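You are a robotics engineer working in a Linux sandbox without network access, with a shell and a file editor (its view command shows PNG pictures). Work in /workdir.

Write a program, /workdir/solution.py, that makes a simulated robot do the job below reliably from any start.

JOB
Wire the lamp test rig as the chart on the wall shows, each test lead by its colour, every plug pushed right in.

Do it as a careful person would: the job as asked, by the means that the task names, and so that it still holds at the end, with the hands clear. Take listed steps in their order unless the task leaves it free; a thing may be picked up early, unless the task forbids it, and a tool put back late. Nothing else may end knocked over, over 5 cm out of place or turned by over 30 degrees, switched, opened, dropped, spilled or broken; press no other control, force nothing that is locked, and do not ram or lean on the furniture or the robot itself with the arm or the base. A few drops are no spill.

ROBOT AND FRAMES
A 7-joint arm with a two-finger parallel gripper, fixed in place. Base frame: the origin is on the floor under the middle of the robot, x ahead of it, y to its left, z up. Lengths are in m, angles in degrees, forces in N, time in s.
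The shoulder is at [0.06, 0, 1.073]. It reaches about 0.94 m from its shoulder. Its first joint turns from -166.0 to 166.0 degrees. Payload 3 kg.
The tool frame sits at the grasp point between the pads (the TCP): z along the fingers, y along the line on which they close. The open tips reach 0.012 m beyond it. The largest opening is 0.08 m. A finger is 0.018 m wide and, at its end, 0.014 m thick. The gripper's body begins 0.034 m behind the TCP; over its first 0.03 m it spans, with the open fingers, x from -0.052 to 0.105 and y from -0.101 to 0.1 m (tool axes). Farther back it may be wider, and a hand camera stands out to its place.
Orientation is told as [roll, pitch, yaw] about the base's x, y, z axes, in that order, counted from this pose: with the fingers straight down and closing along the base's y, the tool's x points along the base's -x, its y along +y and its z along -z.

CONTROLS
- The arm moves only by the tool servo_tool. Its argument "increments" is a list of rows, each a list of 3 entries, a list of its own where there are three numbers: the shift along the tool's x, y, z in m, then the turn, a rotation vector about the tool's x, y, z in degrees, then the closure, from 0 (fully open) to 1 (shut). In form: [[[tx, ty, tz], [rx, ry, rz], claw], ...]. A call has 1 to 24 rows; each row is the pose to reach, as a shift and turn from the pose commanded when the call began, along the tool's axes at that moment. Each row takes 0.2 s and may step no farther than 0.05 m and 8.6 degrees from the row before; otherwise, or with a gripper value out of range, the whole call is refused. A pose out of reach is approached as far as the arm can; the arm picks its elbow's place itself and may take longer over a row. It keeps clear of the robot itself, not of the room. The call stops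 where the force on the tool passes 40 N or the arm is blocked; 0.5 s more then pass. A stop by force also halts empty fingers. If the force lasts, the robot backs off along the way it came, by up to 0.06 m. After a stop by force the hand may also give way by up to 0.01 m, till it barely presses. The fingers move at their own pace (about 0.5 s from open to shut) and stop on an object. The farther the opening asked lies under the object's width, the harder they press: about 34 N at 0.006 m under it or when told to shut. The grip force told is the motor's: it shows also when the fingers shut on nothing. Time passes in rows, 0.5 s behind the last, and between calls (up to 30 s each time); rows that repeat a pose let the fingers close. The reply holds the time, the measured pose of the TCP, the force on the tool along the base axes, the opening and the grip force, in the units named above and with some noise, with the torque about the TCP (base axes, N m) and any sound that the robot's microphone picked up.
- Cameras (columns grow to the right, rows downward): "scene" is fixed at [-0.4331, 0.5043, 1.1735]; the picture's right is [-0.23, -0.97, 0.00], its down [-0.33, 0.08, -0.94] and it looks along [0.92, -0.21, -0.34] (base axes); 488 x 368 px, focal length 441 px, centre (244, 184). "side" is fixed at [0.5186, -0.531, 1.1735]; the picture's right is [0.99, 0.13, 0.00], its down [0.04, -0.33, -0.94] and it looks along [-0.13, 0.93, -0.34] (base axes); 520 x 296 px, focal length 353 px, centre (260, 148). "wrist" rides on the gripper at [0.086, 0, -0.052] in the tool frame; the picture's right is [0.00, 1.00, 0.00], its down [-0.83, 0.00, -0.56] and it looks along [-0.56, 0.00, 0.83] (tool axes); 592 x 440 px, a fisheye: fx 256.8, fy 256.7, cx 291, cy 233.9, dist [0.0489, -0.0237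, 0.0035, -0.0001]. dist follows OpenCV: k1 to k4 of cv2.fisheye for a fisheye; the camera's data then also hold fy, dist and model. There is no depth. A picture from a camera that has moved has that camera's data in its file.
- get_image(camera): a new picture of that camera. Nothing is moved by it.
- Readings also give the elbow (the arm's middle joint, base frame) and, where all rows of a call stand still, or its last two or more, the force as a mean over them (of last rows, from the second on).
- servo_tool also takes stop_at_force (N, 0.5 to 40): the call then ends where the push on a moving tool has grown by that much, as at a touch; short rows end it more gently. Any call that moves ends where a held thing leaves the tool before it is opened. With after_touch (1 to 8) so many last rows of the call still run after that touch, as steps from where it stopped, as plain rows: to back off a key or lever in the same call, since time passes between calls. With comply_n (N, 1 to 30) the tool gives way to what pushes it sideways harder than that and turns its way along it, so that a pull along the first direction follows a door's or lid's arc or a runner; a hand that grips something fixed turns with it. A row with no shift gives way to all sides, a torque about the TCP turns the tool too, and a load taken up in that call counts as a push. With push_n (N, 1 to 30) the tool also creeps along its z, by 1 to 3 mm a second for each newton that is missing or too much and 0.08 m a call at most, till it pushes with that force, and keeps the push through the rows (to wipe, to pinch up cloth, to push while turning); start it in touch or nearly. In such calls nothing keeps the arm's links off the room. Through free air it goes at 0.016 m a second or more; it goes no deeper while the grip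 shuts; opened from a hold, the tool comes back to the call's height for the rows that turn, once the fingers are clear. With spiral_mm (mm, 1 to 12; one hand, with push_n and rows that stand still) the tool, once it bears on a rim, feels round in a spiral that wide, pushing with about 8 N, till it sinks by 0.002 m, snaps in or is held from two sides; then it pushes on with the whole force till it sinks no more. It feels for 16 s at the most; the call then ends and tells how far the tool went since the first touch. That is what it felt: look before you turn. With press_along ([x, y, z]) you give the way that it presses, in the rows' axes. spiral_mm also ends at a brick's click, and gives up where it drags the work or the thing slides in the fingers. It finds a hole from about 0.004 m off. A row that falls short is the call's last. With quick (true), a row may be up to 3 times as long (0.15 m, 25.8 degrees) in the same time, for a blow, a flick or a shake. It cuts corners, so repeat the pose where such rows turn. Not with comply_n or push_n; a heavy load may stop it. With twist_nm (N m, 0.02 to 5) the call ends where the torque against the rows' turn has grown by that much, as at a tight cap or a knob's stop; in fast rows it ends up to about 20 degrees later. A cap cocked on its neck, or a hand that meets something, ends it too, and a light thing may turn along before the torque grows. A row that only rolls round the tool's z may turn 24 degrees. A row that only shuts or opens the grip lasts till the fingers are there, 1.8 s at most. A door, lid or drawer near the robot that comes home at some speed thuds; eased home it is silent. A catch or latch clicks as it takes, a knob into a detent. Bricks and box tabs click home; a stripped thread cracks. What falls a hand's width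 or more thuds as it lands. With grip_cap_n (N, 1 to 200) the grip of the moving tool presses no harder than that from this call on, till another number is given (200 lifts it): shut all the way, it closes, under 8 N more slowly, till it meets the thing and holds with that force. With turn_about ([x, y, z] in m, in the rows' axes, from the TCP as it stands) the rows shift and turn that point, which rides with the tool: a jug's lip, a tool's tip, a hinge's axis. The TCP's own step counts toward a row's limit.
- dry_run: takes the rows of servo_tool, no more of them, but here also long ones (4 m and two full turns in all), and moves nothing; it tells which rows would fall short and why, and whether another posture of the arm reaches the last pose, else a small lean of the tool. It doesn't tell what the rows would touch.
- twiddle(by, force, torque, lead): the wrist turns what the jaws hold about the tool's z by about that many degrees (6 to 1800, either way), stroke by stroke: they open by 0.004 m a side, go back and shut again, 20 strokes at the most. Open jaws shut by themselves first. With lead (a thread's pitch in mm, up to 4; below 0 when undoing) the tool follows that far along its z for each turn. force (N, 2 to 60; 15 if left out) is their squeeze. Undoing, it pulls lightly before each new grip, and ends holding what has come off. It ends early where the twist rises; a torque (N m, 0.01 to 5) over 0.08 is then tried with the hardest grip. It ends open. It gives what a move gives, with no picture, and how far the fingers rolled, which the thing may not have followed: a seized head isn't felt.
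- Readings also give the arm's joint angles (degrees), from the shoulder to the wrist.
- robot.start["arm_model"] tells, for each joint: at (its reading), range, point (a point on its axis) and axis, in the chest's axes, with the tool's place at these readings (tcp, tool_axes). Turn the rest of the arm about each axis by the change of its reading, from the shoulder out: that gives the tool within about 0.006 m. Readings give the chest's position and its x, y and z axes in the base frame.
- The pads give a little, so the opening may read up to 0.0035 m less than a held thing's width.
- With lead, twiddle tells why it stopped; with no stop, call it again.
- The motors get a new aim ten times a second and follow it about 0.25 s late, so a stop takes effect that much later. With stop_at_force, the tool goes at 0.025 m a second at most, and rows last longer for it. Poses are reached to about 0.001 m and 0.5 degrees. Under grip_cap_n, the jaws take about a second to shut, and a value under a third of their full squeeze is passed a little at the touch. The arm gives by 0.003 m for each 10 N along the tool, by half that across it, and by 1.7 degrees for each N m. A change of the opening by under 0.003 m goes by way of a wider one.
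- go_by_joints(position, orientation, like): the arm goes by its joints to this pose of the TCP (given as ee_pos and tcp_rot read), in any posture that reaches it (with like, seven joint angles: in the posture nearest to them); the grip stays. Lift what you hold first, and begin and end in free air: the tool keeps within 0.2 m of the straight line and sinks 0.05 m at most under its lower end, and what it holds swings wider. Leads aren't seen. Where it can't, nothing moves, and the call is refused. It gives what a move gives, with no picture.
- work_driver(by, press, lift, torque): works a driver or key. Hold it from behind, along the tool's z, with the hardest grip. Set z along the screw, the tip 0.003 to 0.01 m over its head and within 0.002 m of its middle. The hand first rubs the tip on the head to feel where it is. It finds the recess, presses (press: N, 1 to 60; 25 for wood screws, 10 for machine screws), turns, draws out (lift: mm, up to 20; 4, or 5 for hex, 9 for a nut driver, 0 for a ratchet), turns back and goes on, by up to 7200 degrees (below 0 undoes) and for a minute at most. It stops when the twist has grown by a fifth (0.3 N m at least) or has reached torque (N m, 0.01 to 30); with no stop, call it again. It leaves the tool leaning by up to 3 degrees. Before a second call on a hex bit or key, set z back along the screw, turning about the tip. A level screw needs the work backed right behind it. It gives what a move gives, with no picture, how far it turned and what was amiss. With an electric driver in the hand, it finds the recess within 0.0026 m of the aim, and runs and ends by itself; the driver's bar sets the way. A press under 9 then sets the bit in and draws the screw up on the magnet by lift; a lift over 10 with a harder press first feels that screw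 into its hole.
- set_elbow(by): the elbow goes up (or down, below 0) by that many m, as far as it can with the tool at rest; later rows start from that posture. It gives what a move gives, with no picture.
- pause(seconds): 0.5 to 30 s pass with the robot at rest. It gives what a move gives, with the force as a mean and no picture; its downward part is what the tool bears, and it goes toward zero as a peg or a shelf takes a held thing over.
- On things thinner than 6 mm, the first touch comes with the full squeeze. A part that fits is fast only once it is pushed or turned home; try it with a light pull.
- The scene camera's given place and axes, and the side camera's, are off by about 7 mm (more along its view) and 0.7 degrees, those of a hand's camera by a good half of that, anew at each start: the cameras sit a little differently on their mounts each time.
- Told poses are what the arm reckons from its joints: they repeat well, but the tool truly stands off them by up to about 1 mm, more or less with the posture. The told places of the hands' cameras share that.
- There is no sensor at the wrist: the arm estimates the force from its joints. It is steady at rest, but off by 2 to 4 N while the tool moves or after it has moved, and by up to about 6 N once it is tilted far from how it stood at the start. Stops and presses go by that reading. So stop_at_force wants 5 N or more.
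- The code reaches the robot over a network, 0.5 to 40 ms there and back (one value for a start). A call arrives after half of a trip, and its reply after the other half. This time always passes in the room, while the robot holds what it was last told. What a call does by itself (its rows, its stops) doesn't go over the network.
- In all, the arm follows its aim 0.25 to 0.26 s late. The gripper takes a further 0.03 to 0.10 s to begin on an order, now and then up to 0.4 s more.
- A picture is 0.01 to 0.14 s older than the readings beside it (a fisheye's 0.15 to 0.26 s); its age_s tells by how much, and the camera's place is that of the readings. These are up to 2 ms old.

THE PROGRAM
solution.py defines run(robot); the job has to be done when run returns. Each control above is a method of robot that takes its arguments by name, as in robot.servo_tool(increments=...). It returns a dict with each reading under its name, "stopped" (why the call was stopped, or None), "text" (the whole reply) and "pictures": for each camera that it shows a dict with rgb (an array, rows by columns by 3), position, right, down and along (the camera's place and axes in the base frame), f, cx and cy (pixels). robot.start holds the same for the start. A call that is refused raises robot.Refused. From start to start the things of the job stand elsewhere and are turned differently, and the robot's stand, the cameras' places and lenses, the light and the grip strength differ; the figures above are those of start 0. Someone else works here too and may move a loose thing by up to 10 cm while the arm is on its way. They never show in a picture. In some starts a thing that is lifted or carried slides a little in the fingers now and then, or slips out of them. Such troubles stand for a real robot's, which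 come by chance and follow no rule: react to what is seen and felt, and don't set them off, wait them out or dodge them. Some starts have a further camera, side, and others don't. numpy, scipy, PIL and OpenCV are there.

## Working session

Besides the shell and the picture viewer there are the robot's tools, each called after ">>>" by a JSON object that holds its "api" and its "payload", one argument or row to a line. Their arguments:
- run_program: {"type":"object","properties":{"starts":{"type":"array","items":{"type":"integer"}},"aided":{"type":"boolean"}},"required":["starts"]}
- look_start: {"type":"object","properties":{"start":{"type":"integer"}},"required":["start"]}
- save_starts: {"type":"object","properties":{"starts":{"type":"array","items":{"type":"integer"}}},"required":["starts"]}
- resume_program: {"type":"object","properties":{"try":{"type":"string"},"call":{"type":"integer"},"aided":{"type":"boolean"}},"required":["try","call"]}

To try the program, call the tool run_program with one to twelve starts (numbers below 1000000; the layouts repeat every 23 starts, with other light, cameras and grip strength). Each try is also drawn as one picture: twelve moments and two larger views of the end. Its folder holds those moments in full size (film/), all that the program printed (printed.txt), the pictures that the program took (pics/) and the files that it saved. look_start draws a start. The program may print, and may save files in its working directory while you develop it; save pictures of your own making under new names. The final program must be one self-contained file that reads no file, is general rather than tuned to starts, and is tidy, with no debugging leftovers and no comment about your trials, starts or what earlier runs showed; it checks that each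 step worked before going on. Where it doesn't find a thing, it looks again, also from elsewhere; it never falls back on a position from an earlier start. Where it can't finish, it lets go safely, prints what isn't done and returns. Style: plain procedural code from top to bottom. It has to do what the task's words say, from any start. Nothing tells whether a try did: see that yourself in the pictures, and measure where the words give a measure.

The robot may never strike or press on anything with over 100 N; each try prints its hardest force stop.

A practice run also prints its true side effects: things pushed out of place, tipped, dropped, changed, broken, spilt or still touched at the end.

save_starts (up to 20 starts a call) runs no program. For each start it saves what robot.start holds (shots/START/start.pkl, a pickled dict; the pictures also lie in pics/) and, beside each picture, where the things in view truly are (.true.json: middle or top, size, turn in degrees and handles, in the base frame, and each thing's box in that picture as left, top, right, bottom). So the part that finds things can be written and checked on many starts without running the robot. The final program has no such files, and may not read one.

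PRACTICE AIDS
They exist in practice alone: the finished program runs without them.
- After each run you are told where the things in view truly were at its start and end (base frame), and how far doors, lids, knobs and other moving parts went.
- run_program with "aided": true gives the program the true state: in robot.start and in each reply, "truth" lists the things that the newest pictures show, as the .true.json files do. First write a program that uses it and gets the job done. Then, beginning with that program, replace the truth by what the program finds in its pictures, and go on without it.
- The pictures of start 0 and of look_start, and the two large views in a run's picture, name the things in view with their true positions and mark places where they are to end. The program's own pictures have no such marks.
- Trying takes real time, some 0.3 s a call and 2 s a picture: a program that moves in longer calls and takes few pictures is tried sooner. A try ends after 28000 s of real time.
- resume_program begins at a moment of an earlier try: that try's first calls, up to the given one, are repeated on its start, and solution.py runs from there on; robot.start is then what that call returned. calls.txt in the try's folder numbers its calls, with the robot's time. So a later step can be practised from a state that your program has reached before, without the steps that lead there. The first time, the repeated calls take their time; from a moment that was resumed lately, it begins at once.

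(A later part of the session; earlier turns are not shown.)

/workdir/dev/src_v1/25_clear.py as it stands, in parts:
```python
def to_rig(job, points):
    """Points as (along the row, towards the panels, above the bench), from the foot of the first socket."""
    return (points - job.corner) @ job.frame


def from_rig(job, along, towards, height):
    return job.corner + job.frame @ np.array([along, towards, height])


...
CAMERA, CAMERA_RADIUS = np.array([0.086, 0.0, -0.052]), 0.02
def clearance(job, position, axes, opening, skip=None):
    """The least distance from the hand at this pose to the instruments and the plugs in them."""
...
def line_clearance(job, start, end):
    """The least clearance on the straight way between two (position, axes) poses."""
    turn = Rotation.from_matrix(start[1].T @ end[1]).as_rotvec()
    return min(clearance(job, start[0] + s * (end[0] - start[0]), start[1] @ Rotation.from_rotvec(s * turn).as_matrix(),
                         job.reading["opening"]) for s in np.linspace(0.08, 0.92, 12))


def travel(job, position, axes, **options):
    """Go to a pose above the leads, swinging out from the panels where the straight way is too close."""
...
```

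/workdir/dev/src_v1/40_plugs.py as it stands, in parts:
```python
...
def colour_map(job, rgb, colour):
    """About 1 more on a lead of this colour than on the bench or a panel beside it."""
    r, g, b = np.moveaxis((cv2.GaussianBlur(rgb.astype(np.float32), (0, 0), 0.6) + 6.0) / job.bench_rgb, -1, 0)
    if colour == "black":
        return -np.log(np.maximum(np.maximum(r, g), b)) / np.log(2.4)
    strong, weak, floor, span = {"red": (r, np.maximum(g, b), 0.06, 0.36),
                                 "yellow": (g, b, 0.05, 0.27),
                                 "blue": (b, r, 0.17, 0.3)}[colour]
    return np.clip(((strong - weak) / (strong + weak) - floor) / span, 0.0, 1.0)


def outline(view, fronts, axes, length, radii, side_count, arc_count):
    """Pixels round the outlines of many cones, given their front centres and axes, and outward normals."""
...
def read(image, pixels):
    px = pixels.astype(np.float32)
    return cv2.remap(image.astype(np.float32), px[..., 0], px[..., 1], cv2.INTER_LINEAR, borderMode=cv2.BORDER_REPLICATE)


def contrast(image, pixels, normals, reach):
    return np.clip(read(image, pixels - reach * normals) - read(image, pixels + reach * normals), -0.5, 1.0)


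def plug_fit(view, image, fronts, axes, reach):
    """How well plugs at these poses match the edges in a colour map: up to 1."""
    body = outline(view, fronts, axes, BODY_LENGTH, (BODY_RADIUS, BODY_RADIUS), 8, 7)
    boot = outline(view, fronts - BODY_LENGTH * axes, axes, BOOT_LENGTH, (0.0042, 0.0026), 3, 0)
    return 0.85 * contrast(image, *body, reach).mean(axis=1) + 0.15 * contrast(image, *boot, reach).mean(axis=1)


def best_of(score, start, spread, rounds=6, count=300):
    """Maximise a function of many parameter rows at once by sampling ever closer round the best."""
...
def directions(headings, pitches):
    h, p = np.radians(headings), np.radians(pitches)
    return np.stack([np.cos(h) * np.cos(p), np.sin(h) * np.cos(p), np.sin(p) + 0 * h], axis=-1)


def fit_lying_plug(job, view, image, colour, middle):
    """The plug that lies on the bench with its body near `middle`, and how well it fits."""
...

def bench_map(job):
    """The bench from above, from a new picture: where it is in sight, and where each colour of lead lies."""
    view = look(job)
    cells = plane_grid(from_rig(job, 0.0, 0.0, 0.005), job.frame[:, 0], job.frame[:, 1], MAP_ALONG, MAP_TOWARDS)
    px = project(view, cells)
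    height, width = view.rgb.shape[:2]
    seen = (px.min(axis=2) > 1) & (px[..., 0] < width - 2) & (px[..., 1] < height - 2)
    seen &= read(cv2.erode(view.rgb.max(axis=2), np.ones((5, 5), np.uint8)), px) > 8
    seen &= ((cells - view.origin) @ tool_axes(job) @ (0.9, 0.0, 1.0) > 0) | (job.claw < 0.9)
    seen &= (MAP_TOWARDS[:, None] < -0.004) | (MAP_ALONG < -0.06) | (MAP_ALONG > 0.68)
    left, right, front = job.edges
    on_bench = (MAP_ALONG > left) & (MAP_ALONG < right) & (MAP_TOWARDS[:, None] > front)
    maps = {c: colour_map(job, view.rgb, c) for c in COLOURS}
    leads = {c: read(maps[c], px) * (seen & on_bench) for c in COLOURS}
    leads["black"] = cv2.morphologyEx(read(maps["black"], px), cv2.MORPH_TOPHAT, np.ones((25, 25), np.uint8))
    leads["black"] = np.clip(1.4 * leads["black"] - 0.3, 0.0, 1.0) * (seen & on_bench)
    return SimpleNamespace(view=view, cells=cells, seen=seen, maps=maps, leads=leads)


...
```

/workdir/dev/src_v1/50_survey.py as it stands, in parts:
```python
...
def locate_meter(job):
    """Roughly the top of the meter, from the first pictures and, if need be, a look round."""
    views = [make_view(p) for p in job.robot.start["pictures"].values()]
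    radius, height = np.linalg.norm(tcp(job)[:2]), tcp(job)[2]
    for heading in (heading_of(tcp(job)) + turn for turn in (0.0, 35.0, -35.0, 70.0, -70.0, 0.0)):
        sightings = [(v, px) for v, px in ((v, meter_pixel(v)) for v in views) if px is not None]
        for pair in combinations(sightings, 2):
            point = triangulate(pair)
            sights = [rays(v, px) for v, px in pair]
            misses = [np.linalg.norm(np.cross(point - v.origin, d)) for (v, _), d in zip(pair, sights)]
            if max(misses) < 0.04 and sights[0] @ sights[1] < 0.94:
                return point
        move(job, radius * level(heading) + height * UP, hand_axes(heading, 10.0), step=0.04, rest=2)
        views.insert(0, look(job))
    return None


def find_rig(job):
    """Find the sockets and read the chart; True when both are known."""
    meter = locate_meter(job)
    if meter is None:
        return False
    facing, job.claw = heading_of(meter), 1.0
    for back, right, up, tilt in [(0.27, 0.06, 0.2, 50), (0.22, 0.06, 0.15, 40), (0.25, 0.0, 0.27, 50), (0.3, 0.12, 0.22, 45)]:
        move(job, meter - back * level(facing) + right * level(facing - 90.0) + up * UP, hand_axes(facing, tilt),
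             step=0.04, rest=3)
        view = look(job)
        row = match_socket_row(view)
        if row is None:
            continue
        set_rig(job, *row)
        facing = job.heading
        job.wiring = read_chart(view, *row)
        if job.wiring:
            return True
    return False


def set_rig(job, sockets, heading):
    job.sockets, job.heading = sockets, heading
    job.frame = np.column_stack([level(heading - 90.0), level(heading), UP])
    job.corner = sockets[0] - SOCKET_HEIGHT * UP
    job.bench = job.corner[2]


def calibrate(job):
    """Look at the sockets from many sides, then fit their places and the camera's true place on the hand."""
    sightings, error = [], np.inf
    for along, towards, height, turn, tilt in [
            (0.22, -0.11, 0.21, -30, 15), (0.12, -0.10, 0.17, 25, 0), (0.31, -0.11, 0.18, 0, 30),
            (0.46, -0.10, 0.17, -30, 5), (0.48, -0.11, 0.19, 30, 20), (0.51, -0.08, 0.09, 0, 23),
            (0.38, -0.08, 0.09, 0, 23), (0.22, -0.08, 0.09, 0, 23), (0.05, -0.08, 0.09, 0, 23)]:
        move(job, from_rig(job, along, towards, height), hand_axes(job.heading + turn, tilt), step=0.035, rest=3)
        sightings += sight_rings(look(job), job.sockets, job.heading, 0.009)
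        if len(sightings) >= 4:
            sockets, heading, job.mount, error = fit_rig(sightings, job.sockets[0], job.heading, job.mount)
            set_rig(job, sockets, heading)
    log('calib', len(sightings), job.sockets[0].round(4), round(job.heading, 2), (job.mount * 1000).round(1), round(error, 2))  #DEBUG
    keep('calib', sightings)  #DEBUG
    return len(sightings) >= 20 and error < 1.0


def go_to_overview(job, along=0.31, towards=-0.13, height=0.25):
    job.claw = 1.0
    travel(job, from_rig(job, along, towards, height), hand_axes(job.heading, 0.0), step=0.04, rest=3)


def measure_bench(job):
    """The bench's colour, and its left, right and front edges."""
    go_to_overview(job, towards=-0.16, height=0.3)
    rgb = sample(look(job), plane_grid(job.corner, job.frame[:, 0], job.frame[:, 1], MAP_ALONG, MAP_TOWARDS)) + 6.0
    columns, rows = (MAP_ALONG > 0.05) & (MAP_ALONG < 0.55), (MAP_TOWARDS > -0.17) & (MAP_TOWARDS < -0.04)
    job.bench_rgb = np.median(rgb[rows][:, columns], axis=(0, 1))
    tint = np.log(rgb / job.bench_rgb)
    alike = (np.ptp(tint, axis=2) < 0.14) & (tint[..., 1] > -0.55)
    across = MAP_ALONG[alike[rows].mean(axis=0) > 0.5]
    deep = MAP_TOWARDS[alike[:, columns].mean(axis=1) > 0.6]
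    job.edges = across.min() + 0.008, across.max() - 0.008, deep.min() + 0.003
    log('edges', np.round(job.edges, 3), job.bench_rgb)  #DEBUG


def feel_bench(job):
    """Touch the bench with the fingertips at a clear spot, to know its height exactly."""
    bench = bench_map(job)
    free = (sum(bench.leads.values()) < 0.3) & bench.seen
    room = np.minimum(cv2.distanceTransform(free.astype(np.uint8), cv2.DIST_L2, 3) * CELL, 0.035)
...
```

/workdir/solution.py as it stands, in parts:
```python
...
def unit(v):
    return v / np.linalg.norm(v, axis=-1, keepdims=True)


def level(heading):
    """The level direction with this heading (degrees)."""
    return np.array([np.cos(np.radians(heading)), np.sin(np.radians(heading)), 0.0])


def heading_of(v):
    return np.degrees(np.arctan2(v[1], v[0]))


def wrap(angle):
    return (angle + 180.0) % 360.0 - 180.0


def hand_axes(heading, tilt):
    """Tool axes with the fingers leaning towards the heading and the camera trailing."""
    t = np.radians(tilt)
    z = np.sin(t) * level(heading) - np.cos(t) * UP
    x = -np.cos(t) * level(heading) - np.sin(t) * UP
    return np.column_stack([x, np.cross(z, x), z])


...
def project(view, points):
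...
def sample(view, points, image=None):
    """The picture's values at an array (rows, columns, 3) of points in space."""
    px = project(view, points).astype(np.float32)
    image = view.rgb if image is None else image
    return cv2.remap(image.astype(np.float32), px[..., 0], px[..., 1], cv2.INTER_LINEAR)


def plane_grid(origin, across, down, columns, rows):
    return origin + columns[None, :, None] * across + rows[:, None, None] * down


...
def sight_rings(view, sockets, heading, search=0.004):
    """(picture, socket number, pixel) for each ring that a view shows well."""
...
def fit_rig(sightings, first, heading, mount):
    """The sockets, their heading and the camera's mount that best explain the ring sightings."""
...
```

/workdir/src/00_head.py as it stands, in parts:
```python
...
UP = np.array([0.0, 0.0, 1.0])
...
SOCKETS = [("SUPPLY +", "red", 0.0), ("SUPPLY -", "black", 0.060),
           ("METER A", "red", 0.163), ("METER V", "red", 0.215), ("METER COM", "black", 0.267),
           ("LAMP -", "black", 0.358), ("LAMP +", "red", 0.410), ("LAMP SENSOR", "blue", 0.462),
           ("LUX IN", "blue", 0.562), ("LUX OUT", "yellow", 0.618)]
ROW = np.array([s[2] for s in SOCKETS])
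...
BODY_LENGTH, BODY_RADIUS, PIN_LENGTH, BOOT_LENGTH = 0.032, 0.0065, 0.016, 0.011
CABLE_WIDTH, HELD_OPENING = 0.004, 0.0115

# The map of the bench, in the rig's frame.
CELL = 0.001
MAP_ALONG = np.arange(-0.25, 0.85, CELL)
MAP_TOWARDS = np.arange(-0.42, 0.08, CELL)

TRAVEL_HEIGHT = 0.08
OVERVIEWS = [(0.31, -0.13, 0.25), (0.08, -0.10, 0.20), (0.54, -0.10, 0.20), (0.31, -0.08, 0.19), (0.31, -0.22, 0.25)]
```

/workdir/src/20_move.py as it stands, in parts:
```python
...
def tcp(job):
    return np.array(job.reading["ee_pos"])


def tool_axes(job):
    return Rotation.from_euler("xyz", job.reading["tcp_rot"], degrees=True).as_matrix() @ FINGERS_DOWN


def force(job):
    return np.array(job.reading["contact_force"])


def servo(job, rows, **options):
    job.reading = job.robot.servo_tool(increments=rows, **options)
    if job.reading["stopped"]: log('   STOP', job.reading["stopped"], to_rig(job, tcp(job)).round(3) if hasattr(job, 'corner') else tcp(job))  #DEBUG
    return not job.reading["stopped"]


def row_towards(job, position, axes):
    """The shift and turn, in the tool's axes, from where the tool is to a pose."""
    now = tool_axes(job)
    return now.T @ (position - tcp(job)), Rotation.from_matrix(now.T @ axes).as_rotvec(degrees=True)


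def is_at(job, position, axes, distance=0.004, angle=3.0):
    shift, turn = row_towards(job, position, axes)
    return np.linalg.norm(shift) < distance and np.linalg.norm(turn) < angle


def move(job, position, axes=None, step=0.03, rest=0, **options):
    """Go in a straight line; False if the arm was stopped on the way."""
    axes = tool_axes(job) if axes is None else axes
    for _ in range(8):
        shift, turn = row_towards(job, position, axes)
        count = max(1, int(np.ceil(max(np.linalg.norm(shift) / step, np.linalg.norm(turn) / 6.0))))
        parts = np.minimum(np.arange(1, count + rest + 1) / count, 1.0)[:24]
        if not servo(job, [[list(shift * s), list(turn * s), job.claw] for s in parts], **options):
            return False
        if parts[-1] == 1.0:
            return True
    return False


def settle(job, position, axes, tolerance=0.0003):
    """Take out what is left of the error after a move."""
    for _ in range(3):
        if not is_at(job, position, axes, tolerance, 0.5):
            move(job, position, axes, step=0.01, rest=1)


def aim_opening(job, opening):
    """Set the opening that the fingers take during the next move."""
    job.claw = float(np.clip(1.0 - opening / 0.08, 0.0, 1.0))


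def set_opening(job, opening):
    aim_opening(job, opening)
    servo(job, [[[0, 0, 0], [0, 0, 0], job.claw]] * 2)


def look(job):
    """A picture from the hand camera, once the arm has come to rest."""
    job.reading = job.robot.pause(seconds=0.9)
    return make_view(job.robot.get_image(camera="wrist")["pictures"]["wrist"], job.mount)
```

View /workdir/view/t.png

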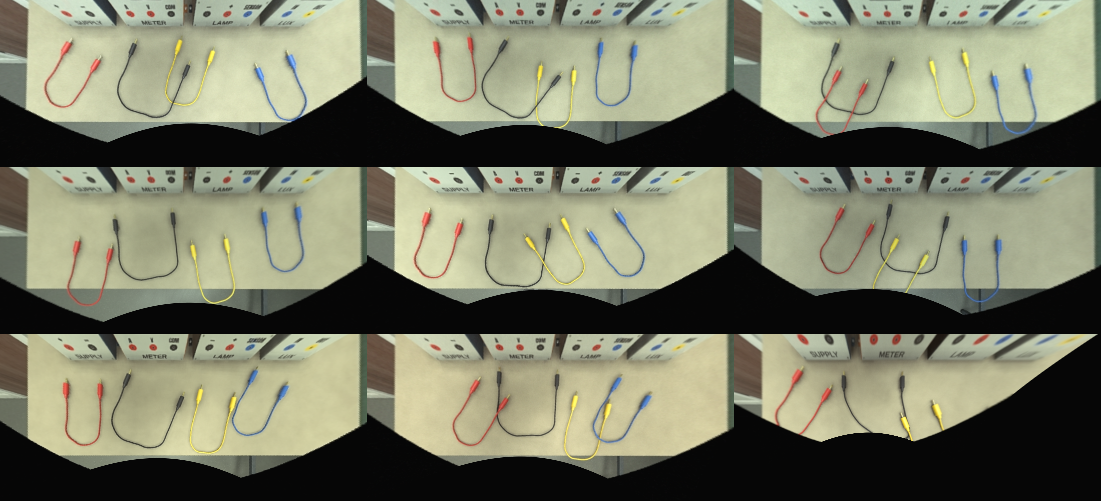

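```bash
cd /workdir && python3 - <<'E'
def sub(path, old, new):
    s=open(path).read(); assert old in s,(path,old); open(path,'w').write(s.replace(old,new))
sub('src/00_head.py','''# The map of the bench, in the rig's frame.
CELL = 0.001
MAP_ALONG = np.arange(-0.25, 0.85, CELL)
MAP_TOWARDS = np.arange(-0.42, 0.08, CELL)
''','''# The map of the bench top, in the rig's frame.
CELL = 0.001
MAP_ALONG = np.arange(-0.157, 0.817, CELL)
MAP_TOWARDS = np.arange(-0.276, 0.08, CELL)
''')
sub('src/20_move.py','''        if parts[-1] == 1.0:
            return True
    return False
''','''        if is_at(job, position, axes):
            return True
        if parts[-1] == 1.0: log('   SHORT', row_towards(job, position, axes), job.reading['text'][:400], job.reading['joint angles'])  #DEBUG
        if is_at(job, *start):
            break
    return False
''')
sub('src/20_move.py','''        shift, turn = row_towards(job, position, axes)
        count =''','''        start = tcp(job), tool_axes(job)
        shift, turn = row_towards(job, position, axes)
        count =''')
sub('src/20_move.py','"""Go in a straight line; False if the arm was stopped on the way."""','"""Go in a straight line; False if the arm was stopped or can\'t get there."""')
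s=open('src/40_plugs.py').read()
s=s.replace('/ np.log(2.4)','/ 0.6')
a=s.index('def bench_map'); s=s[:a]
s+='''def bench_cells(job, height):
    return plane_grid(from_rig(job, 0.0, 0.0, height), job.frame[:, 0], job.frame[:, 1], MAP_ALONG, MAP_TOWARDS)


def bench_map(job, view):
    """The bench from above: where it is in sight, and where each colour of lead lies."""
    cells = bench_cells(job, 0.005)
    px = project(view, cells)
    height, width = view.rgb.shape[:2]
    seen = (px.min(axis=2) > 1) & (px[..., 0] < width - 2) & (px[..., 1] < height - 2)
    seen &= read(cv2.erode(view.rgb.max(axis=2), np.ones((5, 5), np.uint8)), px) > 8
    seen &= (px[..., 1] < view.centre[1] + 0.27 * view.focal[1]) | (np.abs(px[..., 0] - view.centre[0]) > 0.6 * view.focal[0])
    seen &= (MAP_TOWARDS[:, None] < -0.004) | (MAP_ALONG < -0.06) | (MAP_ALONG > 0.68)
    maps = {c: colour_map(job, view.rgb, c) for c in COLOURS}
    leads = {c: read(maps[c], px) for c in COLOURS}
    darker = cv2.morphologyEx(leads["black"], cv2.MORPH_TOPHAT, np.ones((25, 25), np.uint8))
    leads["black"] = np.clip(darker - 0.3, 0.0, 1.0)
    return SimpleNamespace(view=view, cells=cells, seen=seen, maps=maps, leads={c: leads[c] * seen for c in COLOURS})


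def map_value(job, layer, points):
    """A layer of the bench map at an array (rows, columns, 3) of points."""
    return read(layer, (to_rig(job, points)[..., :2] - (MAP_ALONG[0], MAP_TOWARDS[0])) / CELL)


def find_plugs(job, bench, colour, near=None):
    """The plugs of a colour that lie on the bench, or only those near a point, the clearest first."""
    density = cv2.GaussianBlur(bench.leads[colour], (0, 0), 0.0045 / CELL)
    if near is not None:
        density *= np.linalg.norm(bench.cells - near, axis=2) < 0.025
    plugs = []
    for _ in range(6):
        row, column = np.unravel_index(np.argmax(density), density.shape)
        if density[row, column] < 0.3:
            break
        cv2.circle(density, (int(column), int(row)), int(0.016 / CELL), 0.0, -1)
        plug = fit_lying_plug(job, bench.view, bench.maps[colour], colour, bench.cells[row, column])
        if plug.fit > (0.42 if near is None else 0.33):
            plugs.append(plug)
    plugs.sort(key=lambda p: -p.rank)
    return [p for k, p in enumerate(plugs) if not any(overlap(p, q) for q in plugs[:k])]


def overlap(a, b):
    """Whether two fits are of the same plug."""
    apart = a.centre - b.centre
    return abs(apart @ level(b.heading)) < 0.03 and abs(apart @ level(b.heading + 90.0)) < 0.009


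def trace_cable(job, bench, plug):
    """Points every 5 mm along a plug's cable, each with the heading back towards the plug."""
    point, heading = plug.centre - (0.5 * BODY_LENGTH + BOOT_LENGTH) * level(plug.heading), plug.heading
    layer = cv2.GaussianBlur(bench.leads[plug.colour], (0, 0), 1.0)
    turns, ahead = np.arange(-30.0, 31.0, 3.0), np.arange(0.004, 0.019, 0.002)
    trace = [(point, heading)]
    for _ in range(30):
        fan = point - directions(heading + turns, 0.0)[:, None] * ahead[None, :, None]
        found = map_value(job, layer, fan).mean(axis=1) - 0.002 * np.abs(turns)
        if found.max() < 0.12:
            break
        heading += turns[np.argmax(found)]
        point = point - 0.005 * level(heading)
        trace.append((point, heading))
    return trace


def measure_held_plug(job, view, colour, guess):
    """The front centre and axis, in the tool's frame, of the plug in the fingers; None if it isn't there."""
    origin, axes = tcp(job), tool_axes(job)
    image = colour_map(job, view.rgb, colour)
    if colour == "black":
        between_pads = origin + np.linspace(-0.014, 0.0, 15)[None, :, None] * axes[:, 2]
        image = np.clip(1.7 * (image - sample(view, between_pads, image).min()) - 0.2, 0.0, 1.0)
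    pivot = guess.front - 0.024 * guess.axis
    above = np.cross((0.0, -1.0, 0.0), guess.axis)
    spread = np.array([0.003, 0.002, 8.0, 0.0006, 1.0])

    def poses(x):
        pointing = directions(180.0 - x[:, 4], tilt_of(guess) - x[:, 2])
        pivots = pivot * (1, 0, 1) + np.outer(x[:, 0], guess.axis) + np.outer(x[:, 1], above) + np.outer(x[:, 3], (0, 1, 0))
        return pivots + 0.024 * pointing, pointing

    def score(x, reach):
        fronts, pointing = poses(x)
        body = outline(view, origin + fronts @ axes.T, pointing @ axes.T, BODY_LENGTH, (BODY_RADIUS, BODY_RADIUS), 3, 14)
        return contrast(image, *body, reach).mean(axis=1) - 0.004 * np.sum((x / spread) ** 2, axis=1)

    x, _ = best_of(lambda x: score(x, 3.0), np.zeros(5), 1.5 * spread, 3, 900)
    x, fit = best_of(lambda x: score(x, 1.8), x, 0.4 * spread, 8, 450)
    fronts, pointing = poses(x[None])
    log('held', colour, (x * (1000, 1000, 1, 1000, 1)).round(1), round(fit, 2), 'tilt', round(tilt_of(SimpleNamespace(axis=pointing[0])), 1))  #DEBUG
    keep('held', view, colour, origin, axes, guess, fronts[0], pointing[0], truth_of(job))  #DEBUG
    return SimpleNamespace(front=fronts[0], axis=pointing[0]) if fit > 0.15 else None


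def tilt_of(held):
    """The hand's tilt that makes the held plug level."""
    return np.degrees(np.arctan2(held.axis[2], -held.axis[0]))


def measure_gap(job, view, k, colour):
    """How far the plug in a socket stands out from the panel; None if none of this colour is there."""
    image = colour_map(job, view.rgb, colour)
    spread = np.array([0.006, 0.001, 0.001, 3.0])

    def score(x):
        fronts = job.sockets[k] + np.column_stack([x[:, 1], -x[:, 0], x[:, 2]]) @ job.frame.T
        fit = plug_fit(view, image, fronts, directions(np.full(len(x), job.heading), x[:, 3]), 1.8)
        return fit - 0.01 * np.sum((x[:, 1:] / spread[1:]) ** 2, axis=1)

    x, fit = best_of(score, (0.003, 0.0, 0.0, 0.0), spread, 7, 400)
    log('gap', k, colour, (x * (1000, 1000, 1000, 1)).round(1), round(fit, 2))  #DEBUG
    keep('gap', view, k, colour, x, truth_of(job))  #DEBUG
    return x[0] if fit > 0.4 else None


'''
open('src/40_plugs.py','w').write(s)

s=open('src/50_survey.py').read()
a=s.index('def calibrate'); s=s[:a].replace(', step=0.04, rest=2)',', step=0.04, rest=1)').replace('step=0.04, rest=3)','step=0.04, rest=1)')
s+='''def calibrate(job):
    """Look at the sockets from many sides, then fit their places and the camera's true place on the hand."""
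    sightings, error = [], np.inf
    for along, towards, height, turn, tilt in [
            (0.22, -0.11, 0.21, -30, 15), (0.12, -0.10, 0.17, 25, 0), (0.31, -0.11, 0.18, 0, 30),
            (0.46, -0.10, 0.17, -30, 5), (0.48, -0.11, 0.19, 30, 20), (0.51, -0.08, 0.09, 0, 23),
            (0.30, -0.08, 0.09, 0, 23), (0.08, -0.08, 0.09, 0, 23)]:
        move(job, from_rig(job, along, towards, height), hand_axes(job.heading + turn, tilt), step=0.035, rest=2)
        sightings += sight_rings(look(job), job.sockets, job.heading, 0.009)
        if len(sightings) >= 4:
            sockets, heading, job.mount, error = fit_rig(sightings, job.sockets[0], job.heading, job.mount)
            set_rig(job, sockets, heading)
    log('calib', len(sightings), job.sockets[0].round(4), round(job.heading, 2), (job.mount * 1000).round(1), round(error, 2))  #DEBUG
    keep('calib', sightings)  #DEBUG
    return len(sightings) >= 20 and error < 1.0


def overview(job, number=0):
    """A picture of the bench from one of the places high above it."""
    aim_opening(job, 0.0)
    travel(job, from_rig(job, *OVERVIEWS[number % len(OVERVIEWS)]), hand_axes(job.heading, 0.0), step=0.04, rest=1)
    return look(job)


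def measure_bench(job):
    """See the bench's colour, and touch it at a clear spot to know its height exactly."""
    view = overview(job)
    in_front = sample(view, bench_cells(job, 0.0)[(MAP_TOWARDS > -0.2) & (MAP_TOWARDS < -0.03), 200:-200])
    job.bench_rgb = np.median(in_front, axis=(0, 1)) + 6.0
    room = np.minimum(free_room(bench_map(job, view), COLOURS), 0.035)
    room -= 0.03 * np.abs(MAP_ALONG - 0.31) + ((MAP_TOWARDS < -0.22) | (MAP_TOWARDS > -0.075))[:, None]
    row, column = np.unravel_index(np.argmax(room), room.shape)
    spot, axes = from_rig(job, MAP_ALONG[column], MAP_TOWARDS[row], 0.0), hand_axes(job.heading, 10.0)
    travel(job, spot + TRAVEL_HEIGHT * UP, axes)
    move(job, spot + 0.024 * UP, axes, step=0.02)
    for _ in range(3):
        move(job, spot + 0.006 * UP, axes, step=0.003, stop_at_force=8.0)
        height = tcp(job)[2] - fingertip_depth(10.0)
        if job.reading["stopped"] and abs(height - job.bench) < 0.002:
            log('bench', round(job.bench, 4), round(height, 4))  #DEBUG
            job.bench = height
            break
    rise(job)


def free_room(bench, colours):
    """For each cell of the map, the distance to the nearest lead of these colours or to what is out of sight."""
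    free = (sum(bench.leads[c] for c in colours) < 0.3) & bench.seen
    return cv2.distanceTransform(free.astype(np.uint8), cv2.DIST_L2, 3) * CELL


def fingertip_depth(tilt):
    """How far the fingers reach below the TCP."""
    return 0.012 * np.cos(np.radians(tilt)) + 0.009 * np.sin(np.radians(tilt))


'''
open('src/50_survey.py','w').write(s)
E
cat >> src/25_clear.py <<'E'
def rise(job):
    """Go up to where the fingers pass over the leads, and back from the panels."""
    along, towards, height = to_rig(job, tcp(job))
    if height < TRAVEL_HEIGHT - 0.004:
        back = 0.02 if towards > -0.04 else 0.0
        move(job, from_rig(job, along, towards - back, TRAVEL_HEIGHT + back), step=0.015)


def let_go(job):
    """Open the fingers a little and rise clear."""
    set_opening(job, min(max(0.024, job.reading["opening"] + 0.008), 0.08))
    rise(job)


E
cat > src/60_pick.py <<'E'
# ---------------------------------------------------------------- picking up

def clutter_round(job, bench, plug, trace):
    """The places near a plug and its cable that something else takes up."""
    taken = np.max(list(bench.leads.values()), axis=0) > 0.45
    points = bench.cells[taken]
    cable = np.array([point for point, _ in trace])
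    from_cable = np.linalg.norm(points[:, None, :2] - cable[:, :2], axis=2).min(axis=1)
    along, aside = ((points - plug.centre) @ level(plug.heading + turn) for turn in (0.0, 90.0))
    same_colour = bench.leads[plug.colour][taken] > 0.3
    on_plug = (np.abs(along) < 0.035) & (np.abs(aside) < np.where(same_colour, 0.0105, 0.008))
    own = on_plug | (from_cable < np.where(same_colour, 0.007, 0.004))
    return points[~own & (from_cable < 0.08)]


def grasp_at(job, point, heading, width, tilt, skew):
    """A grasp of something that lies at `point` along `heading`, with the hand turned by `skew` from it."""
    slant = np.radians(abs(skew))
    return SimpleNamespace(position=np.array([point[0], point[1], job.bench + fingertip_depth(tilt)]),
                           heading=heading + skew, tilt=tilt, axes=hand_axes(heading + skew, tilt),
                           opening=width / np.cos(slant) + 0.022 * np.tan(slant) + 0.007)


def grasp_cost(job, grasp, clutter, others):
    """How awkward a grasp is: 0 for a free one, infinite if the hand would hit something."""
    from_rig_heading = wrap(grasp.heading - job.heading)
    wrist_turn = from_rig_heading + job.heading - heading_of(grasp.position)
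    if max(abs(from_rig_heading), abs(wrist_turn)) > 150.0 or clearance(job, grasp.position, grasp.axes, grasp.opening) < 0.003:
        return np.inf
    camera = grasp.position + grasp.axes @ CAMERA
    for other in others:
        along = np.clip((camera - other.centre) @ level(other.heading), -0.02, 0.016)
        if np.linalg.norm(camera - other.centre - along * level(other.heading)) < CAMERA_RADIUS + BODY_RADIUS + 0.001:
            return np.inf
    middle = grasp.position + 0.006 * np.sin(np.radians(grasp.tilt)) * level(grasp.heading)
    along, aside = (np.abs((clutter - middle) @ level(grasp.heading + turn)) for turn in (0.0, 90.0))
    under_fingers = np.sum((along < 0.011) & (aside < 0.5 * grasp.opening + 0.015)) * (CELL / 0.001) ** 2
    mishaps = sum(np.linalg.norm(place[:2] - grasp.position[:2]) < 0.014 for place in job.mishaps)
    return min(under_fingers / 10.0, 3.0 + under_fingers / 100.0) + 1.3 * mishaps


def cheapest(job, grasps, clutter, others):
    """The least awkward of these grasps, each of which comes with a cost of its own; None if none is possible."""
    best, best_cost = None, np.inf
    for grasp in sorted(grasps, key=lambda g: g.cost):
        if grasp.cost < best_cost:
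            grasp.cost += grasp_cost(job, grasp, clutter, others)
            if grasp.cost < best_cost:
                best, best_cost = grasp, grasp.cost
    return best


def plan_plug_grasp(job, bench, plug, k, others):
    """The best grasp on a plug's body from which it can go straight into socket k."""
    grasps = []
    for tilt, (back, extra) in product((23.0, 20.0), ((0.026, 0.0), (0.021, 0.3), (0.029, 0.5), (0.015, 0.8))):
        point = plug.centre + (0.5 * BODY_LENGTH - back) * level(plug.heading)
        half_in = job.sockets[k] - (0.5 * PIN_LENGTH + back) * job.frame[:, 1] + (fingertip_depth(tilt) - BODY_RADIUS) * UP
        if clearance(job, half_in, hand_axes(job.heading, tilt), HELD_OPENING) > 0.0015:
            for skew in (0.0, 10.0, -10.0, 20.0, -20.0, 30.0, -30.0):
                grasp = grasp_at(job, point, plug.heading, 2.0 * BODY_RADIUS, tilt, skew)
                grasp.back, grasp.cost = back, extra + (23.0 - tilt) / 10.0 + (skew / 25.0) ** 2
                grasps.append(grasp)
    return cheapest(job, grasps, clutter_round(job, bench, plug, trace_cable(job, bench, plug)), others)


def look_closer(job, plug, grasp):
    """The bench and the plug as seen from above a grasp; the plug is None if it is no longer there."""
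    aim_opening(job, 0.06)
    travel(job, grasp.position + (TRAVEL_HEIGHT - 0.015) * UP, grasp.axes, rest=1)
    bench = bench_map(job, look(job))
    near = find_plugs(job, bench, plug.colour, plug.centre)
    log('near', ' '.join(describe(job, p) for p in near))  #DEBUG
    check_truth(job, near[:1])  #DEBUG
    keep('near', bench.view, plug, near, truth_of(job))  #DEBUG
    near = [p for p in near if abs(wrap(p.heading - plug.heading)) < 25.0]
    return bench, min(near, key=lambda p: np.linalg.norm(p.centre - plug.centre), default=None)


def grip(job, grasp):
    """Come down on a grasp and shut the fingers; False if they didn't get down to the bench."""
    log('grasp', grasp.tilt, round(wrap(grasp.heading - job.heading)), getattr(grasp, 'back', None), round(grasp.opening, 3), round(grasp.cost, 2))  #DEBUG
    aim_opening(job, grasp.opening)
    above = grasp.position + 0.017 * UP
    if not move(job, above, grasp.axes, step=0.015, rest=1):
        return False
    settle(job, above, grasp.axes, 0.0006)
    move(job, grasp.position, grasp.axes, step=0.004, rest=1, stop_at_force=12.0)
    log('down', ((to_rig(job, tcp(job)) - to_rig(job, grasp.position)) * 1000).round(1), job.reading['contact_force'])  #DEBUG
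    if tcp(job)[2] > grasp.position[2] + 0.003:
        return False
    set_opening(job, 0.0)
    log('shut', job.reading['opening'], job.reading['grasp_force'], round(tcp(job)[2] - grasp.position[2], 4))  #DEBUG
    return True


def holding(job):
    return abs(job.reading["opening"] - HELD_OPENING) < 0.0017


def put_down(job, position, axes):
    """Lay what is held on the bench and let go."""
    travel(job, position + (TRAVEL_HEIGHT - 0.015) * UP, axes)
    move(job, position + 0.02 * UP, axes, step=0.015)
    move(job, position + 0.002 * UP, axes, step=0.005, stop_at_force=8.0)
    let_go(job)


E
cat > src/70_insert.py <<'E'
# ---------------------------------------------------------------- plugging in

def gap_of(job, k, held):
    """How far the held plug's body still is from the panel."""
    return (job.sockets[k] - tcp(job) - tool_axes(job) @ held.front) @ job.frame[:, 1]


def nudge(job, distance):
    """Shift the commanded pose towards the panel, keeping the strain that the arm has."""
    shift = tool_axes(job).T @ job.frame[:, 1] * distance
    count = int(np.clip(np.ceil(abs(distance) / 0.002), 1, 20))
    return servo(job, [[list(shift * min(n / count, 1.0)), [0, 0, 0], job.claw] for n in range(1, count + 2)])


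def push_in(job, k, held):
    """Push the held plug till it bottoms or the hand has no more room; True if its pin is well inside."""
    inward, start, idle = job.frame[:, 1], tcp(job), force(job)
    room = 0.0
    while room < 0.035 and clearance(job, start + room * inward, tool_axes(job), HELD_OPENING, k) > 0.0015:
        room += 0.0005
    commanded = 0.0
    for _ in range(20):
        gap, push, gone = gap_of(job, k, held), (idle - force(job)) @ inward, (tcp(job) - start) @ inward
        log('   push', np.round([gap * 1000, push, commanded * 1000, gone * 1000, room * 1000], 1), (to_rig(job, tcp(job) + tool_axes(job) @ held.front) - to_rig(job, job.sockets[k]))[[0, 2]].round(4) * 1000, ((force(job) - idle) @ job.frame)[[0, 2]].round(1))  #DEBUG
        resisted = push > (19.0 if gap < 0.0115 else 9.0) or commanded - gone > 0.012
        if resisted or gone > room - 0.0008 or gap < -0.005 or not holding(job):
            break
        step = min(0.005 if push < 4.0 and not 0.0135 < gap < 0.019 else 0.0028, room - gone)
        nudge(job, step)
        commanded += step
    strain = commanded - (tcp(job) - start) @ inward
    if strain > 0.001:
        nudge(job, -strain)
    return gap < 0.0105


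def plug_in(job, k, colour, held):
    """Carry the held plug to a socket and push it in; False if it is lost, askew in the fingers or won't go in."""
    right, inward = job.frame[:, 0], job.frame[:, 1]
    neighbour = np.argsort(np.abs(ROW - ROW[k]))[1]
    before_plain_panel = job.sockets[k] - 0.046 * inward + 0.026 * np.sign(ROW[neighbour] - ROW[k]) * right + 0.022 * UP
    rise(job)
    for aside, up in 0.0024 * np.array([(0, 0), (0, 0), (0, 1), (0, -1), (1, 0), (-1, 0)]):
        axes = hand_axes(job.heading, tilt_of(held))
        if not (holding(job) and travel(job, before_plain_panel - axes @ held.front, axes, rest=2)):
            return False
        view = look(job)
        held = measure_held_plug(job, view, colour, held) if holding(job) else None
        if held is None or not 15.0 < tilt_of(held) < 36.0:
            return False
        axes = hand_axes(job.heading, tilt_of(held))
        ready = job.sockets[k] - (PIN_LENGTH + 0.005) * inward + aside * right + up * UP - axes @ held.front
        if clearance(job, ready + 0.012 * inward, axes, HELD_OPENING, k) < 0.001:
            return False
        if not (move(job, ready - 0.008 * inward, axes, step=0.015) and move(job, ready, axes, step=0.005, rest=1)):
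            return False
        settle(job, ready, axes)
        if push_in(job, k, held):
            return True
        move(job, ready - 0.01 * inward, step=0.004)
    return False


def push_again(job, k, gap):
    """Grip a plug that stands out of its socket, with the hand leaning far back from the panel, and push it on."""
    inward, axes = job.frame[:, 1], hand_axes(job.heading, 32.0)
    position = job.sockets[k] - (gap + 0.026) * inward + 0.006 * UP
    aim_opening(job, 0.026)
    travel(job, position + 0.035 * UP - 0.01 * inward, axes)
    if move(job, position, axes, step=0.005, rest=1, stop_at_force=12.0):
        settle(job, position, axes, 0.0005)
        set_opening(job, 0.0)
        push_in(job, k, SimpleNamespace(front=axes.T @ (0.026 * inward - 0.006 * UP), axis=axes.T @ inward))
    let_go(job)


def check_socket(job, k, colour):
    """Look down on a socket, push its plug right in if it stands out, and note whether it is done."""
    job.plugged.pop(k, None)
    for attempt in range(4):
        aim_opening(job, 0.0)
        travel(job, from_rig(job, ROW[k], 0.0, 0.175), hand_axes(job.heading, 0.0), rest=1)
        gap = measure_gap(job, look(job), k, colour)
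        if gap is None:
            return
        if gap < 0.0012:
            job.plugged[k] = colour
            return
        if attempt < 3:
            push_again(job, k, gap)


def wire_plug(job, plug, k, grasp, others):
    """Pick a plug up and put it into socket k."""
    bench, seen = look_closer(job, plug, grasp)
    closer = plan_plug_grasp(job, bench, seen, k, others) if seen else None
    if closer is None or closer.cost > grasp.cost + 2.0:
        job.mishaps.append(grasp.position)
        return
    if not (grip(job, closer) and holding(job)):
        job.mishaps.append(grasp.position)
        let_go(job)
        return
    axis = tool_axes(job).T @ level(closer.heading)
    front = tool_axes(job).T @ ((job.bench + BODY_RADIUS - tcp(job)[2]) * UP) + closer.back * axis
    if not plug_in(job, k, plug.colour, SimpleNamespace(front=front * (1, 0, 1), axis=unit(axis * (1, 0, 1)))) and holding(job):
        log('outcome putdown')  #DEBUG
        put_down(job, closer.position, closer.axes)
        return
    log('outcome', 'in' if holding(job) else 'lost')  #DEBUG
    let_go(job)
    check_socket(job, k, plug.colour)


E
cat > src/80_free.py <<'E'
# ---------------------------------------------------------------- freeing a plug that can't be gripped

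def plan_cable_grasp(job, bench, plug, others):
    """The best grasp on a plug's cable, as near to the plug as there is room for."""
    trace = trace_cable(job, bench, plug)
    grasps = []
    for (n, (point, heading)), tilt, skew in product(list(enumerate(trace))[1::2], (12.0, 22.0), (0, 20, -20, 40, -40)):
        for turn in (0.0, 180.0):
            grasp = grasp_at(job, point, heading + turn, 0.006, tilt, skew)
            grasp.reach = 0.5 * BODY_LENGTH + BOOT_LENGTH + 0.005 * n
            grasp.reversed = turn > 0
            grasp.cost = 0.07 * n + (tilt - 12.0) / 25.0 + (skew / 40.0) ** 2 + turn / 180.0
            grasps.append(grasp)
    return cheapest(job, grasps, clutter_round(job, bench, plug, trace), others + [plug])


def choose_free_spot(job, bench, plug, grasp):
    """Where to lay the gripped cable so that its plug lies free and points at the panels."""
    inward = job.frame[:, 1]
    spots = bench.cells[::5, ::5].reshape(-1, 3)
    along, towards, _ = to_rig(job, spots).T
    room = free_room(bench, [c for c in COLOURS if c != plug.colour])
    behind = np.array([0.0, 0.5 * grasp.reach, grasp.reach, grasp.reach + 0.015])
    room = np.minimum(map_value(job, room, spots[:, None] + behind[:, None] * inward), 0.032) @ (0.1, 0.1, 0.5, 0.3)
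    way = np.linalg.norm(spots - grasp.position, axis=1)
    merit = room - 0.1 * way - 0.5 * np.maximum(0.04 - way, 0.0) - 0.5 * np.maximum(towards + grasp.reach + 0.08, 0.0)
    merit -= (towards < -0.25) | (along < -0.1) | (along > 0.7) | (np.linalg.norm(spots[:, :2], axis=1) > 0.8)
    for k, colour in job.plugged.items():
        if colour == plug.colour:
            allowed = max(0.2 - grasp.reach, np.linalg.norm(job.sockets[k] - grasp.position))
            merit -= 0.5 * np.maximum(np.linalg.norm(job.sockets[k] - spots, axis=1) - allowed, 0.0)
    return spots[np.argmax(merit)]


def free_plug(job, bench, plug, grasp):
    """Draw a plug by its cable out to a free spot."""
    spot = choose_free_spot(job, bench, plug, grasp)
    log('free', to_rig(job, grasp.position).round(3), to_rig(job, spot).round(3), round(grasp.reach, 3), grasp.reversed)  #DEBUG
    job.mishaps.append(grasp.position)
    aim_opening(job, grasp.opening)
    travel(job, grasp.position + (TRAVEL_HEIGHT - 0.015) * UP, grasp.axes)
    if grip(job, grasp) and 0.0008 < job.reading["opening"] < 0.011:
        heading = grasp.heading if grasp.reversed else job.heading
        end = grasp_at(job, spot, heading, 0.0, grasp.tilt, 0.0)
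        lift = 0.022 * UP
        away = 0.03 * level(grasp.heading) * (1.0 if grasp.reversed else -1.0)
        ways = [(grasp.position + lift, grasp.axes), (grasp.position + lift + away, grasp.axes), (end.position + lift, end.axes)]
        for pose in ways:
            if line_clearance(job, (tcp(job), tool_axes(job)), pose) > 0.002 and clearance(job, *pose, CABLE_WIDTH) > 0.002:
                if not move(job, *pose, step=0.005, stop_at_force=9.0):
                    break
        move(job, tcp(job) - 0.016 * UP, step=0.005, stop_at_force=8.0)
    let_go(job)


E
cat > src/90_main.py <<'E'
# ---------------------------------------------------------------- the job

def open_sockets(job, colour):
    return [k for k in job.wiring[colour] if k not in job.plugged]


def loose_plugs(job, bench):
    """The plugs on the bench, each with the socket it is to go into."""
    pairs = []
    for colour in COLOURS:
        sockets = open_sockets(job, colour)
        plugs = find_plugs(job, bench, colour) if sockets else []
        plugs.sort(key=lambda p: 0.1 * sum(np.linalg.norm(place - p.centre) < 0.025 for place in job.mishaps) - p.rank)
        plugs = sorted(plugs[:len(sockets)], key=lambda p: to_rig(job, p.centre)[0])
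        if len(plugs) == 1:
            sockets.sort(key=lambda k: np.linalg.norm(job.sockets[k] - plugs[0].centre))
        pairs += zip(plugs, sockets)
    log('loose', ' '.join(describe(job, p) for p, _ in pairs))  #DEBUG
    keep('over', bench.view, dict(job.plugged), pairs, list(job.mishaps), truth_of(job))  #DEBUG
    return pairs


def next_step(job, bench):
    """Wire the handiest plug or, if none can be gripped, free one; False if there is nothing to go for."""
    pairs = loose_plugs(job, bench)
    direct, by_cable = [], []
    for plug, k in pairs:
        others = [p for p, _ in pairs if p is not plug]
        grasp = plan_plug_grasp(job, bench, plug, k, others)
        along, towards, _ = to_rig(job, plug.centre)
        if grasp is not None and grasp.cost < 2.5:
            direct.append((grasp.cost - 5.0 * towards + 3.0 * abs(along - ROW[k]), plug, k, grasp, others))
    if direct:
        _, plug, k, grasp, others = min(direct, key=lambda option: option[0])
        log('== next', plug.colour, SOCKETS[k][0], round(grasp.cost, 2), job.reading['time_s'])  #DEBUG
        wire_plug(job, plug, k, grasp, others)
        return True
    for plug, _ in pairs:
        grasp = plan_cable_grasp(job, bench, plug, [p for p, _ in pairs if p is not plug])
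        if grasp is not None:
            by_cable.append((grasp.cost, plug, grasp))
    if by_cable:
        _, plug, grasp = min(by_cable, key=lambda option: option[0])
        log('== free', plug.colour, round(grasp.cost, 2), job.reading['time_s'])  #DEBUG
        free_plug(job, bench, plug, grasp)
    return bool(by_cable)


def check_all(job):
    for k, colour in sorted((k, c) for c in COLOURS for k in job.wiring[c]):
        check_socket(job, k, colour)


def wire_up(job):
    """Go on until every plug has been seen to be right in, or nothing helps any more."""
    fruitless = 0
    for _ in range(40):
        if next_step(job, bench_map(job, overview(job, fruitless))):
            fruitless = 0
        else:
            fruitless += 1
        if len(job.plugged) == 2 * len(COLOURS) or fruitless == len(OVERVIEWS):
            check_all(job)
        if len(job.plugged) == 2 * len(COLOURS) or fruitless == 2 * len(OVERVIEWS):
            return


def run(robot):
    job = SimpleNamespace(robot=robot, reading=robot.start, claw=0.0, mount=np.zeros(6), plugged={}, mishaps=[])
    debug_start(job)  #DEBUG
    if not (find_rig(job) and calibrate(job)):
        print("Nothing is wired: the rig and its chart could not be made out.")
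        return
    measure_bench(job)
    try:
        wire_up(job)
    except robot.Refused as refusal:
        print("The robot refused a move:", refusal)
        let_go(job)
    travel(job, from_rig(job, *OVERVIEWS[0]), hand_axes(job.heading, 0.0))
    for colour in COLOURS:
        for k in open_sockets(job, colour):
            print(f"Not done: the {colour} lead is not right in {SOCKETS[k][0]}.")
    debug_end(job)  #DEBUG
E
cat > dev/debug.py <<'E'
import pickle
DBG={'job':None,'keep':[],'log':[]}
def log(*a): DBG['log'].append(' '.join(str(x) for x in a)); open('log.txt','a').write(DBG['log'][-1]+'\n')
def keep(*a): DBG['keep'].append(a)
def debug_start(job): DBG['job']=job; DBG['keep']=[]; DBG['log']=[]
def describe(job,p): return f"{p.colour}({to_rig(job, p.centre)[0]:.3f},{to_rig(job, p.centre)[1]:.3f},{wrap(p.heading - job.heading):.0f},{p.fit:.2f})"
def truth_of(job):
    t=getattr(job,'reading',{}).get('truth')
    return t['things'] if isinstance(t,dict) else t
def check_truth(job,plugs):
    t=truth_of(job)
    if not t: return
    for p in plugs:
        c=[x for x in t if x['name']==p.colour+' test plug']
        if c:
            x=min(c,key=lambda x:np.linalg.norm(np.array(x['centre'])-p.centre)); e=p.centre+0.008*level(p.heading)-x['centre']
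            log('   err along %.1f side %.1f z %.1f yaw %.0f'%(1000*e@level(p.heading),1000*e@level(p.heading+90),1000*e[2],(p.heading-x['yaw'])%180-90))
def debug_end(job):
    st={k:v for k,v in vars(job).items() if k!='robot'}
    pickle.dump((st,DBG['keep']),open('keep.pkl','wb'))
    L=DBG['log']
    print('plugged',len(job.plugged),'picks',sum(l.startswith('== next') for l in L),'frees',sum(l.startswith('== free') for l in L),'helds',sum(l.startswith('held') for l in L),'gaps',sum(l.startswith('gap') for l in L),'short',sum('SHORT' in l for l in L),'outcomes',''.join(l.split()[1][0] for l in L if l.startswith('outcome')))
E
./build.sh; python3 -m pyflakes solution.py 2>/dev/null | head
```

```text
(no output)
```

>>> {"api": "run_program", "payload": {
  "starts": [0],
  "aided": true
}}

```text
start 0: the program ran to its end; ended at 1160 s after 878 calls; force stops 0; side effects: none; picture: runs/011_start0/film.png
truly, at the start (base frame, m): red test lead middle [0.136, 0.529, 0.742]; red test plug middle [0.234, 0.603, 0.746], turned -77.0 degrees; red test plug middle [0.256, 0.505, 0.746], turned -77.0 degrees; black test lead middle [0.308, 0.335, 0.743]; black test plug middle [0.314, 0.498, 0.746], turned -45.0 degrees; black test plug middle [0.433, 0.377, 0.746], turned -45.0 degrees; yellow test lead middle [0.356, 0.168, 0.742]; yellow test plug middle [0.354, 0.29, 0.747], turned -23.0 degrees; yellow test plug middle [0.446, 0.251, 0.746], turned -23.0 degrees; blue test lead middle [0.457, 0.042, 0.741]; blue test plug middle [0.541, 0.13, 0.746], turned -68.0 degrees; blue test plug middle [0.579, 0.038, 0.746], turned -68.0 degrees
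truly, at the end (base frame, m): red test lead middle [0.202, 0.426, 0.742]; red test plug middle [0.258, 0.52, 0.746], turned -54.0 degrees; red test plug middle [0.28, 0.504, 0.746], turned -20.0 degrees; black test lead middle [0.377, 0.369, 0.763]; black test plug middle [0.337, 0.549, 0.788], turned -45.0 degrees; black test plug middle [0.544, 0.335, 0.788], turned -45.0 degrees; yellow test lead middle [0.343, 0.165, 0.74]; yellow test plug middle [0.259, 0.286, 0.746], turned 19.0 degrees; yellow test plug middle [0.445, 0.252, 0.746], turned -23.0 degrees; blue test lead middle [0.454, 0.053, 0.741]; blue test plug middle [0.542, 0.128, 0.746], turned -73.0 degrees; blue test plug middle [0.581, 0.037, 0.746], turned -84.0 degrees
Not done: the red lead is not right in SUPPLY +.
Not done: the red lead is not right in METER A.
Not done: the yellow lead is not right in METER COM.
Not done: the yellow lead is not right in LAMP +.
Not done: the blue lead is not right in LAMP SENSOR.
Not done: the blue lead is not right in LUX IN.
plugged 2 picks 40 frees 0 helds 41 gaps 3 short 26 outcomes ipppipppppppppppppppppppppppppppppppppp
```

```bash
cd /workdir && grep -v '   push' runs/011_start0/log.txt | cut -c1-330 | head -60; grep held runs/011_start0/log.txt | tail -12
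```

```text
   SHORT (array([-0.00375773,  0.01150181,  0.01040324]), array([1.80137507, 4.97642285, 3.21312683])) time_s: 8.1
ee_pos: [0.3797, 0.3515, 0.9525]
tcp_rot: [0.8, -20.0, 17.8]
contact_force: [0.7, 1.2, 0.5]
torque: [-0.26, 0.07, 0.11]
opening: 0.0
grasp_force: 26.5
joint angles: [64.4, 13.7, -9.9, 118.1, 163.4, -32.9, -130.1]
elbow: [0.139, 0.133, 1.3609]
out of reach, approached as far as the arm can: row 8 (row 8: joint 5, 6 at its end (1 is at the shoulder); short by 0.016 m and 6.0 degrees)
joi [64.4, 13.7, -9.9, 118.1, 163.4, -32.9, -130.1]
   SHORT (array([-0.00427349,  0.01025625,  0.00801183]), array([2.08730302, 4.46816846, 3.22554261])) time_s: 8.8
ee_pos: [0.3797, 0.3528, 0.9501]
tcp_rot: [1.1, -19.5, 17.8]
contact_force: [0.3, 1.2, 0.5]
torque: [-0.24, 0.04, 0.07]
opening: 0.0
grasp_force: 26.6
joint angles: [63.7, 14.2, -9.5, 117.7, 164.3, -32.8, -131.1]
elbow: [0.141, 0.1341, 1.3589]
out of reach, approached as far as the arm can: row 1 (row 1: joint 5, 6 at its end (1 is at the shoulder); short by 0.006 m and 3.0 degrees)
jo [63.7, 14.2, -9.5, 117.7, 164.3, -32.8, -131.1]
   SHORT (array([0.03330844, 0.09400108, 0.0316715 ]), array([ -6.78455187,  17.6779438 , -46.38626667])) time_s: 11.2
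ee_pos: [0.3732, 0.3598, 0.9436]
tcp_rot: [0.8, -18.4, 22.7]
contact_force: [0.3, 0.5, -0.7]
torque: [-0.11, 0.13, 0.04]
opening: 0.0
grasp_force: 26.8
joint angles: [58.6, 14.9, -3.6, 117.3, 164.8, -32.7, -135.9]
elbow: [0.1479, 0.1341, 1.357]
out of reach, approached as far as the arm can: row 2 (row 2: joint 5, 6 at its end (1 is at the shoulder); short by 0.012 m and 6.0 degrees)
 [58.6, 14.9, -3.6, 117.3, 164.8, -32.7, -135.9]
   SHORT (array([0.02608925, 0.09014347, 0.02946964]), array([ -6.6076153 ,  17.34100238, -43.78941979])) time_s: 11.9
ee_pos: [0.3695, 0.3636, 0.9398]
tcp_rot: [0.4, -18.1, 25.4]
contact_force: [0.6, 0.8, 0.3]
torque: [-0.03, 0.03, 0.03]
opening: 0.0
grasp_force: 27.0
joint angles: [57.6, 15.3, -2.1, 117.2, 164.7, -32.5, -137.9]
elbow: [0.15, 0.136, 1.3559]
out of reach, approached as far as the arm can: row 1 (row 1: joint 5, 6 at its end (1 is at the shoulder); short by 0.006 m and 3.0 degrees)
joi [57.6, 15.3, -2.1, 117.2, 164.7, -32.5, -137.9]
   SHORT (array([0.01796737, 0.08552479, 0.02831008]), array([ -6.05951436,  16.8174835 , -40.57386805])) time_s: 12.6
ee_pos: [0.3652, 0.3675, 0.9364]
tcp_rot: [0.2, -17.5, 28.7]
contact_force: [0.0, 0.9, -0.1]
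torque: [-0.02, -0.04, 0.14]
opening: 0.0
grasp_force: 26.2
joint angles: [54.7, 15.7, 1.5, 117.1, 164.5, -32.4, -140.7]
elbow: [0.154, 0.1361, 1.3551]
out of reach, approached as far as the arm can: row 1 (row 1: joint 5, 6 at its end (1 is at the shoulder); short by 0.006 m and 3.0 degrees)
 [54.7, 15.7, 1.5, 117.1, 164.5, -32.4, -140.7]
   SHORT (array([0.01203006, 0.08168931, 0.0261644 ]), array([ -5.58521779,  16.07079311, -38.0527744 ])) time_s: 13.3
ee_pos: [0.3623, 0.3707, 0.9328]
tcp_rot: [0.0, -16.7, 31.3]
contact_force: [0.6, 1.2, -0.7]
torque: [-0.13, -0.02, 0.24]
held red [  4.3  -2.7 -14.4  -0.6   1.9] 0.81 tilt 37.4
held red [  2.   -2.1 -14.8  -0.5   2.1] 0.81 tilt 37.7
held red [  7.2  -3.  -14.5  -0.8   1.9] 0.83 tilt 37.7
held red [  3.2  -2.1 -14.9  -0.5   2.1] 0.81 tilt 38.0
held red [  3.9  -2.5 -14.5  -0.8   1.9] 0.8 tilt 37.3
held red [  4.7  -2.6 -15.2  -0.4   2.1] 0.81 tilt 38.0
held red [  5.5  -2.6 -14.6  -0.5   1.8] 0.82 tilt 37.6
held red [  4.9  -2.3 -14.1  -0.7   1.9] 0.79 tilt 37.4
held red [  3.6  -2.5 -15.5  -0.8   2.1] 0.8 tilt 38.7
held red [  3.8  -1.7 -14.2  -0.5   1.8] 0.81 tilt 37.4
held red [  4.2  -2.5 -15.1  -0.6   2.1] 0.81 tilt 38.1
held red [  4.8  -2.7 -14.7  -0.7   1.8] 0.81 tilt 37.6
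```

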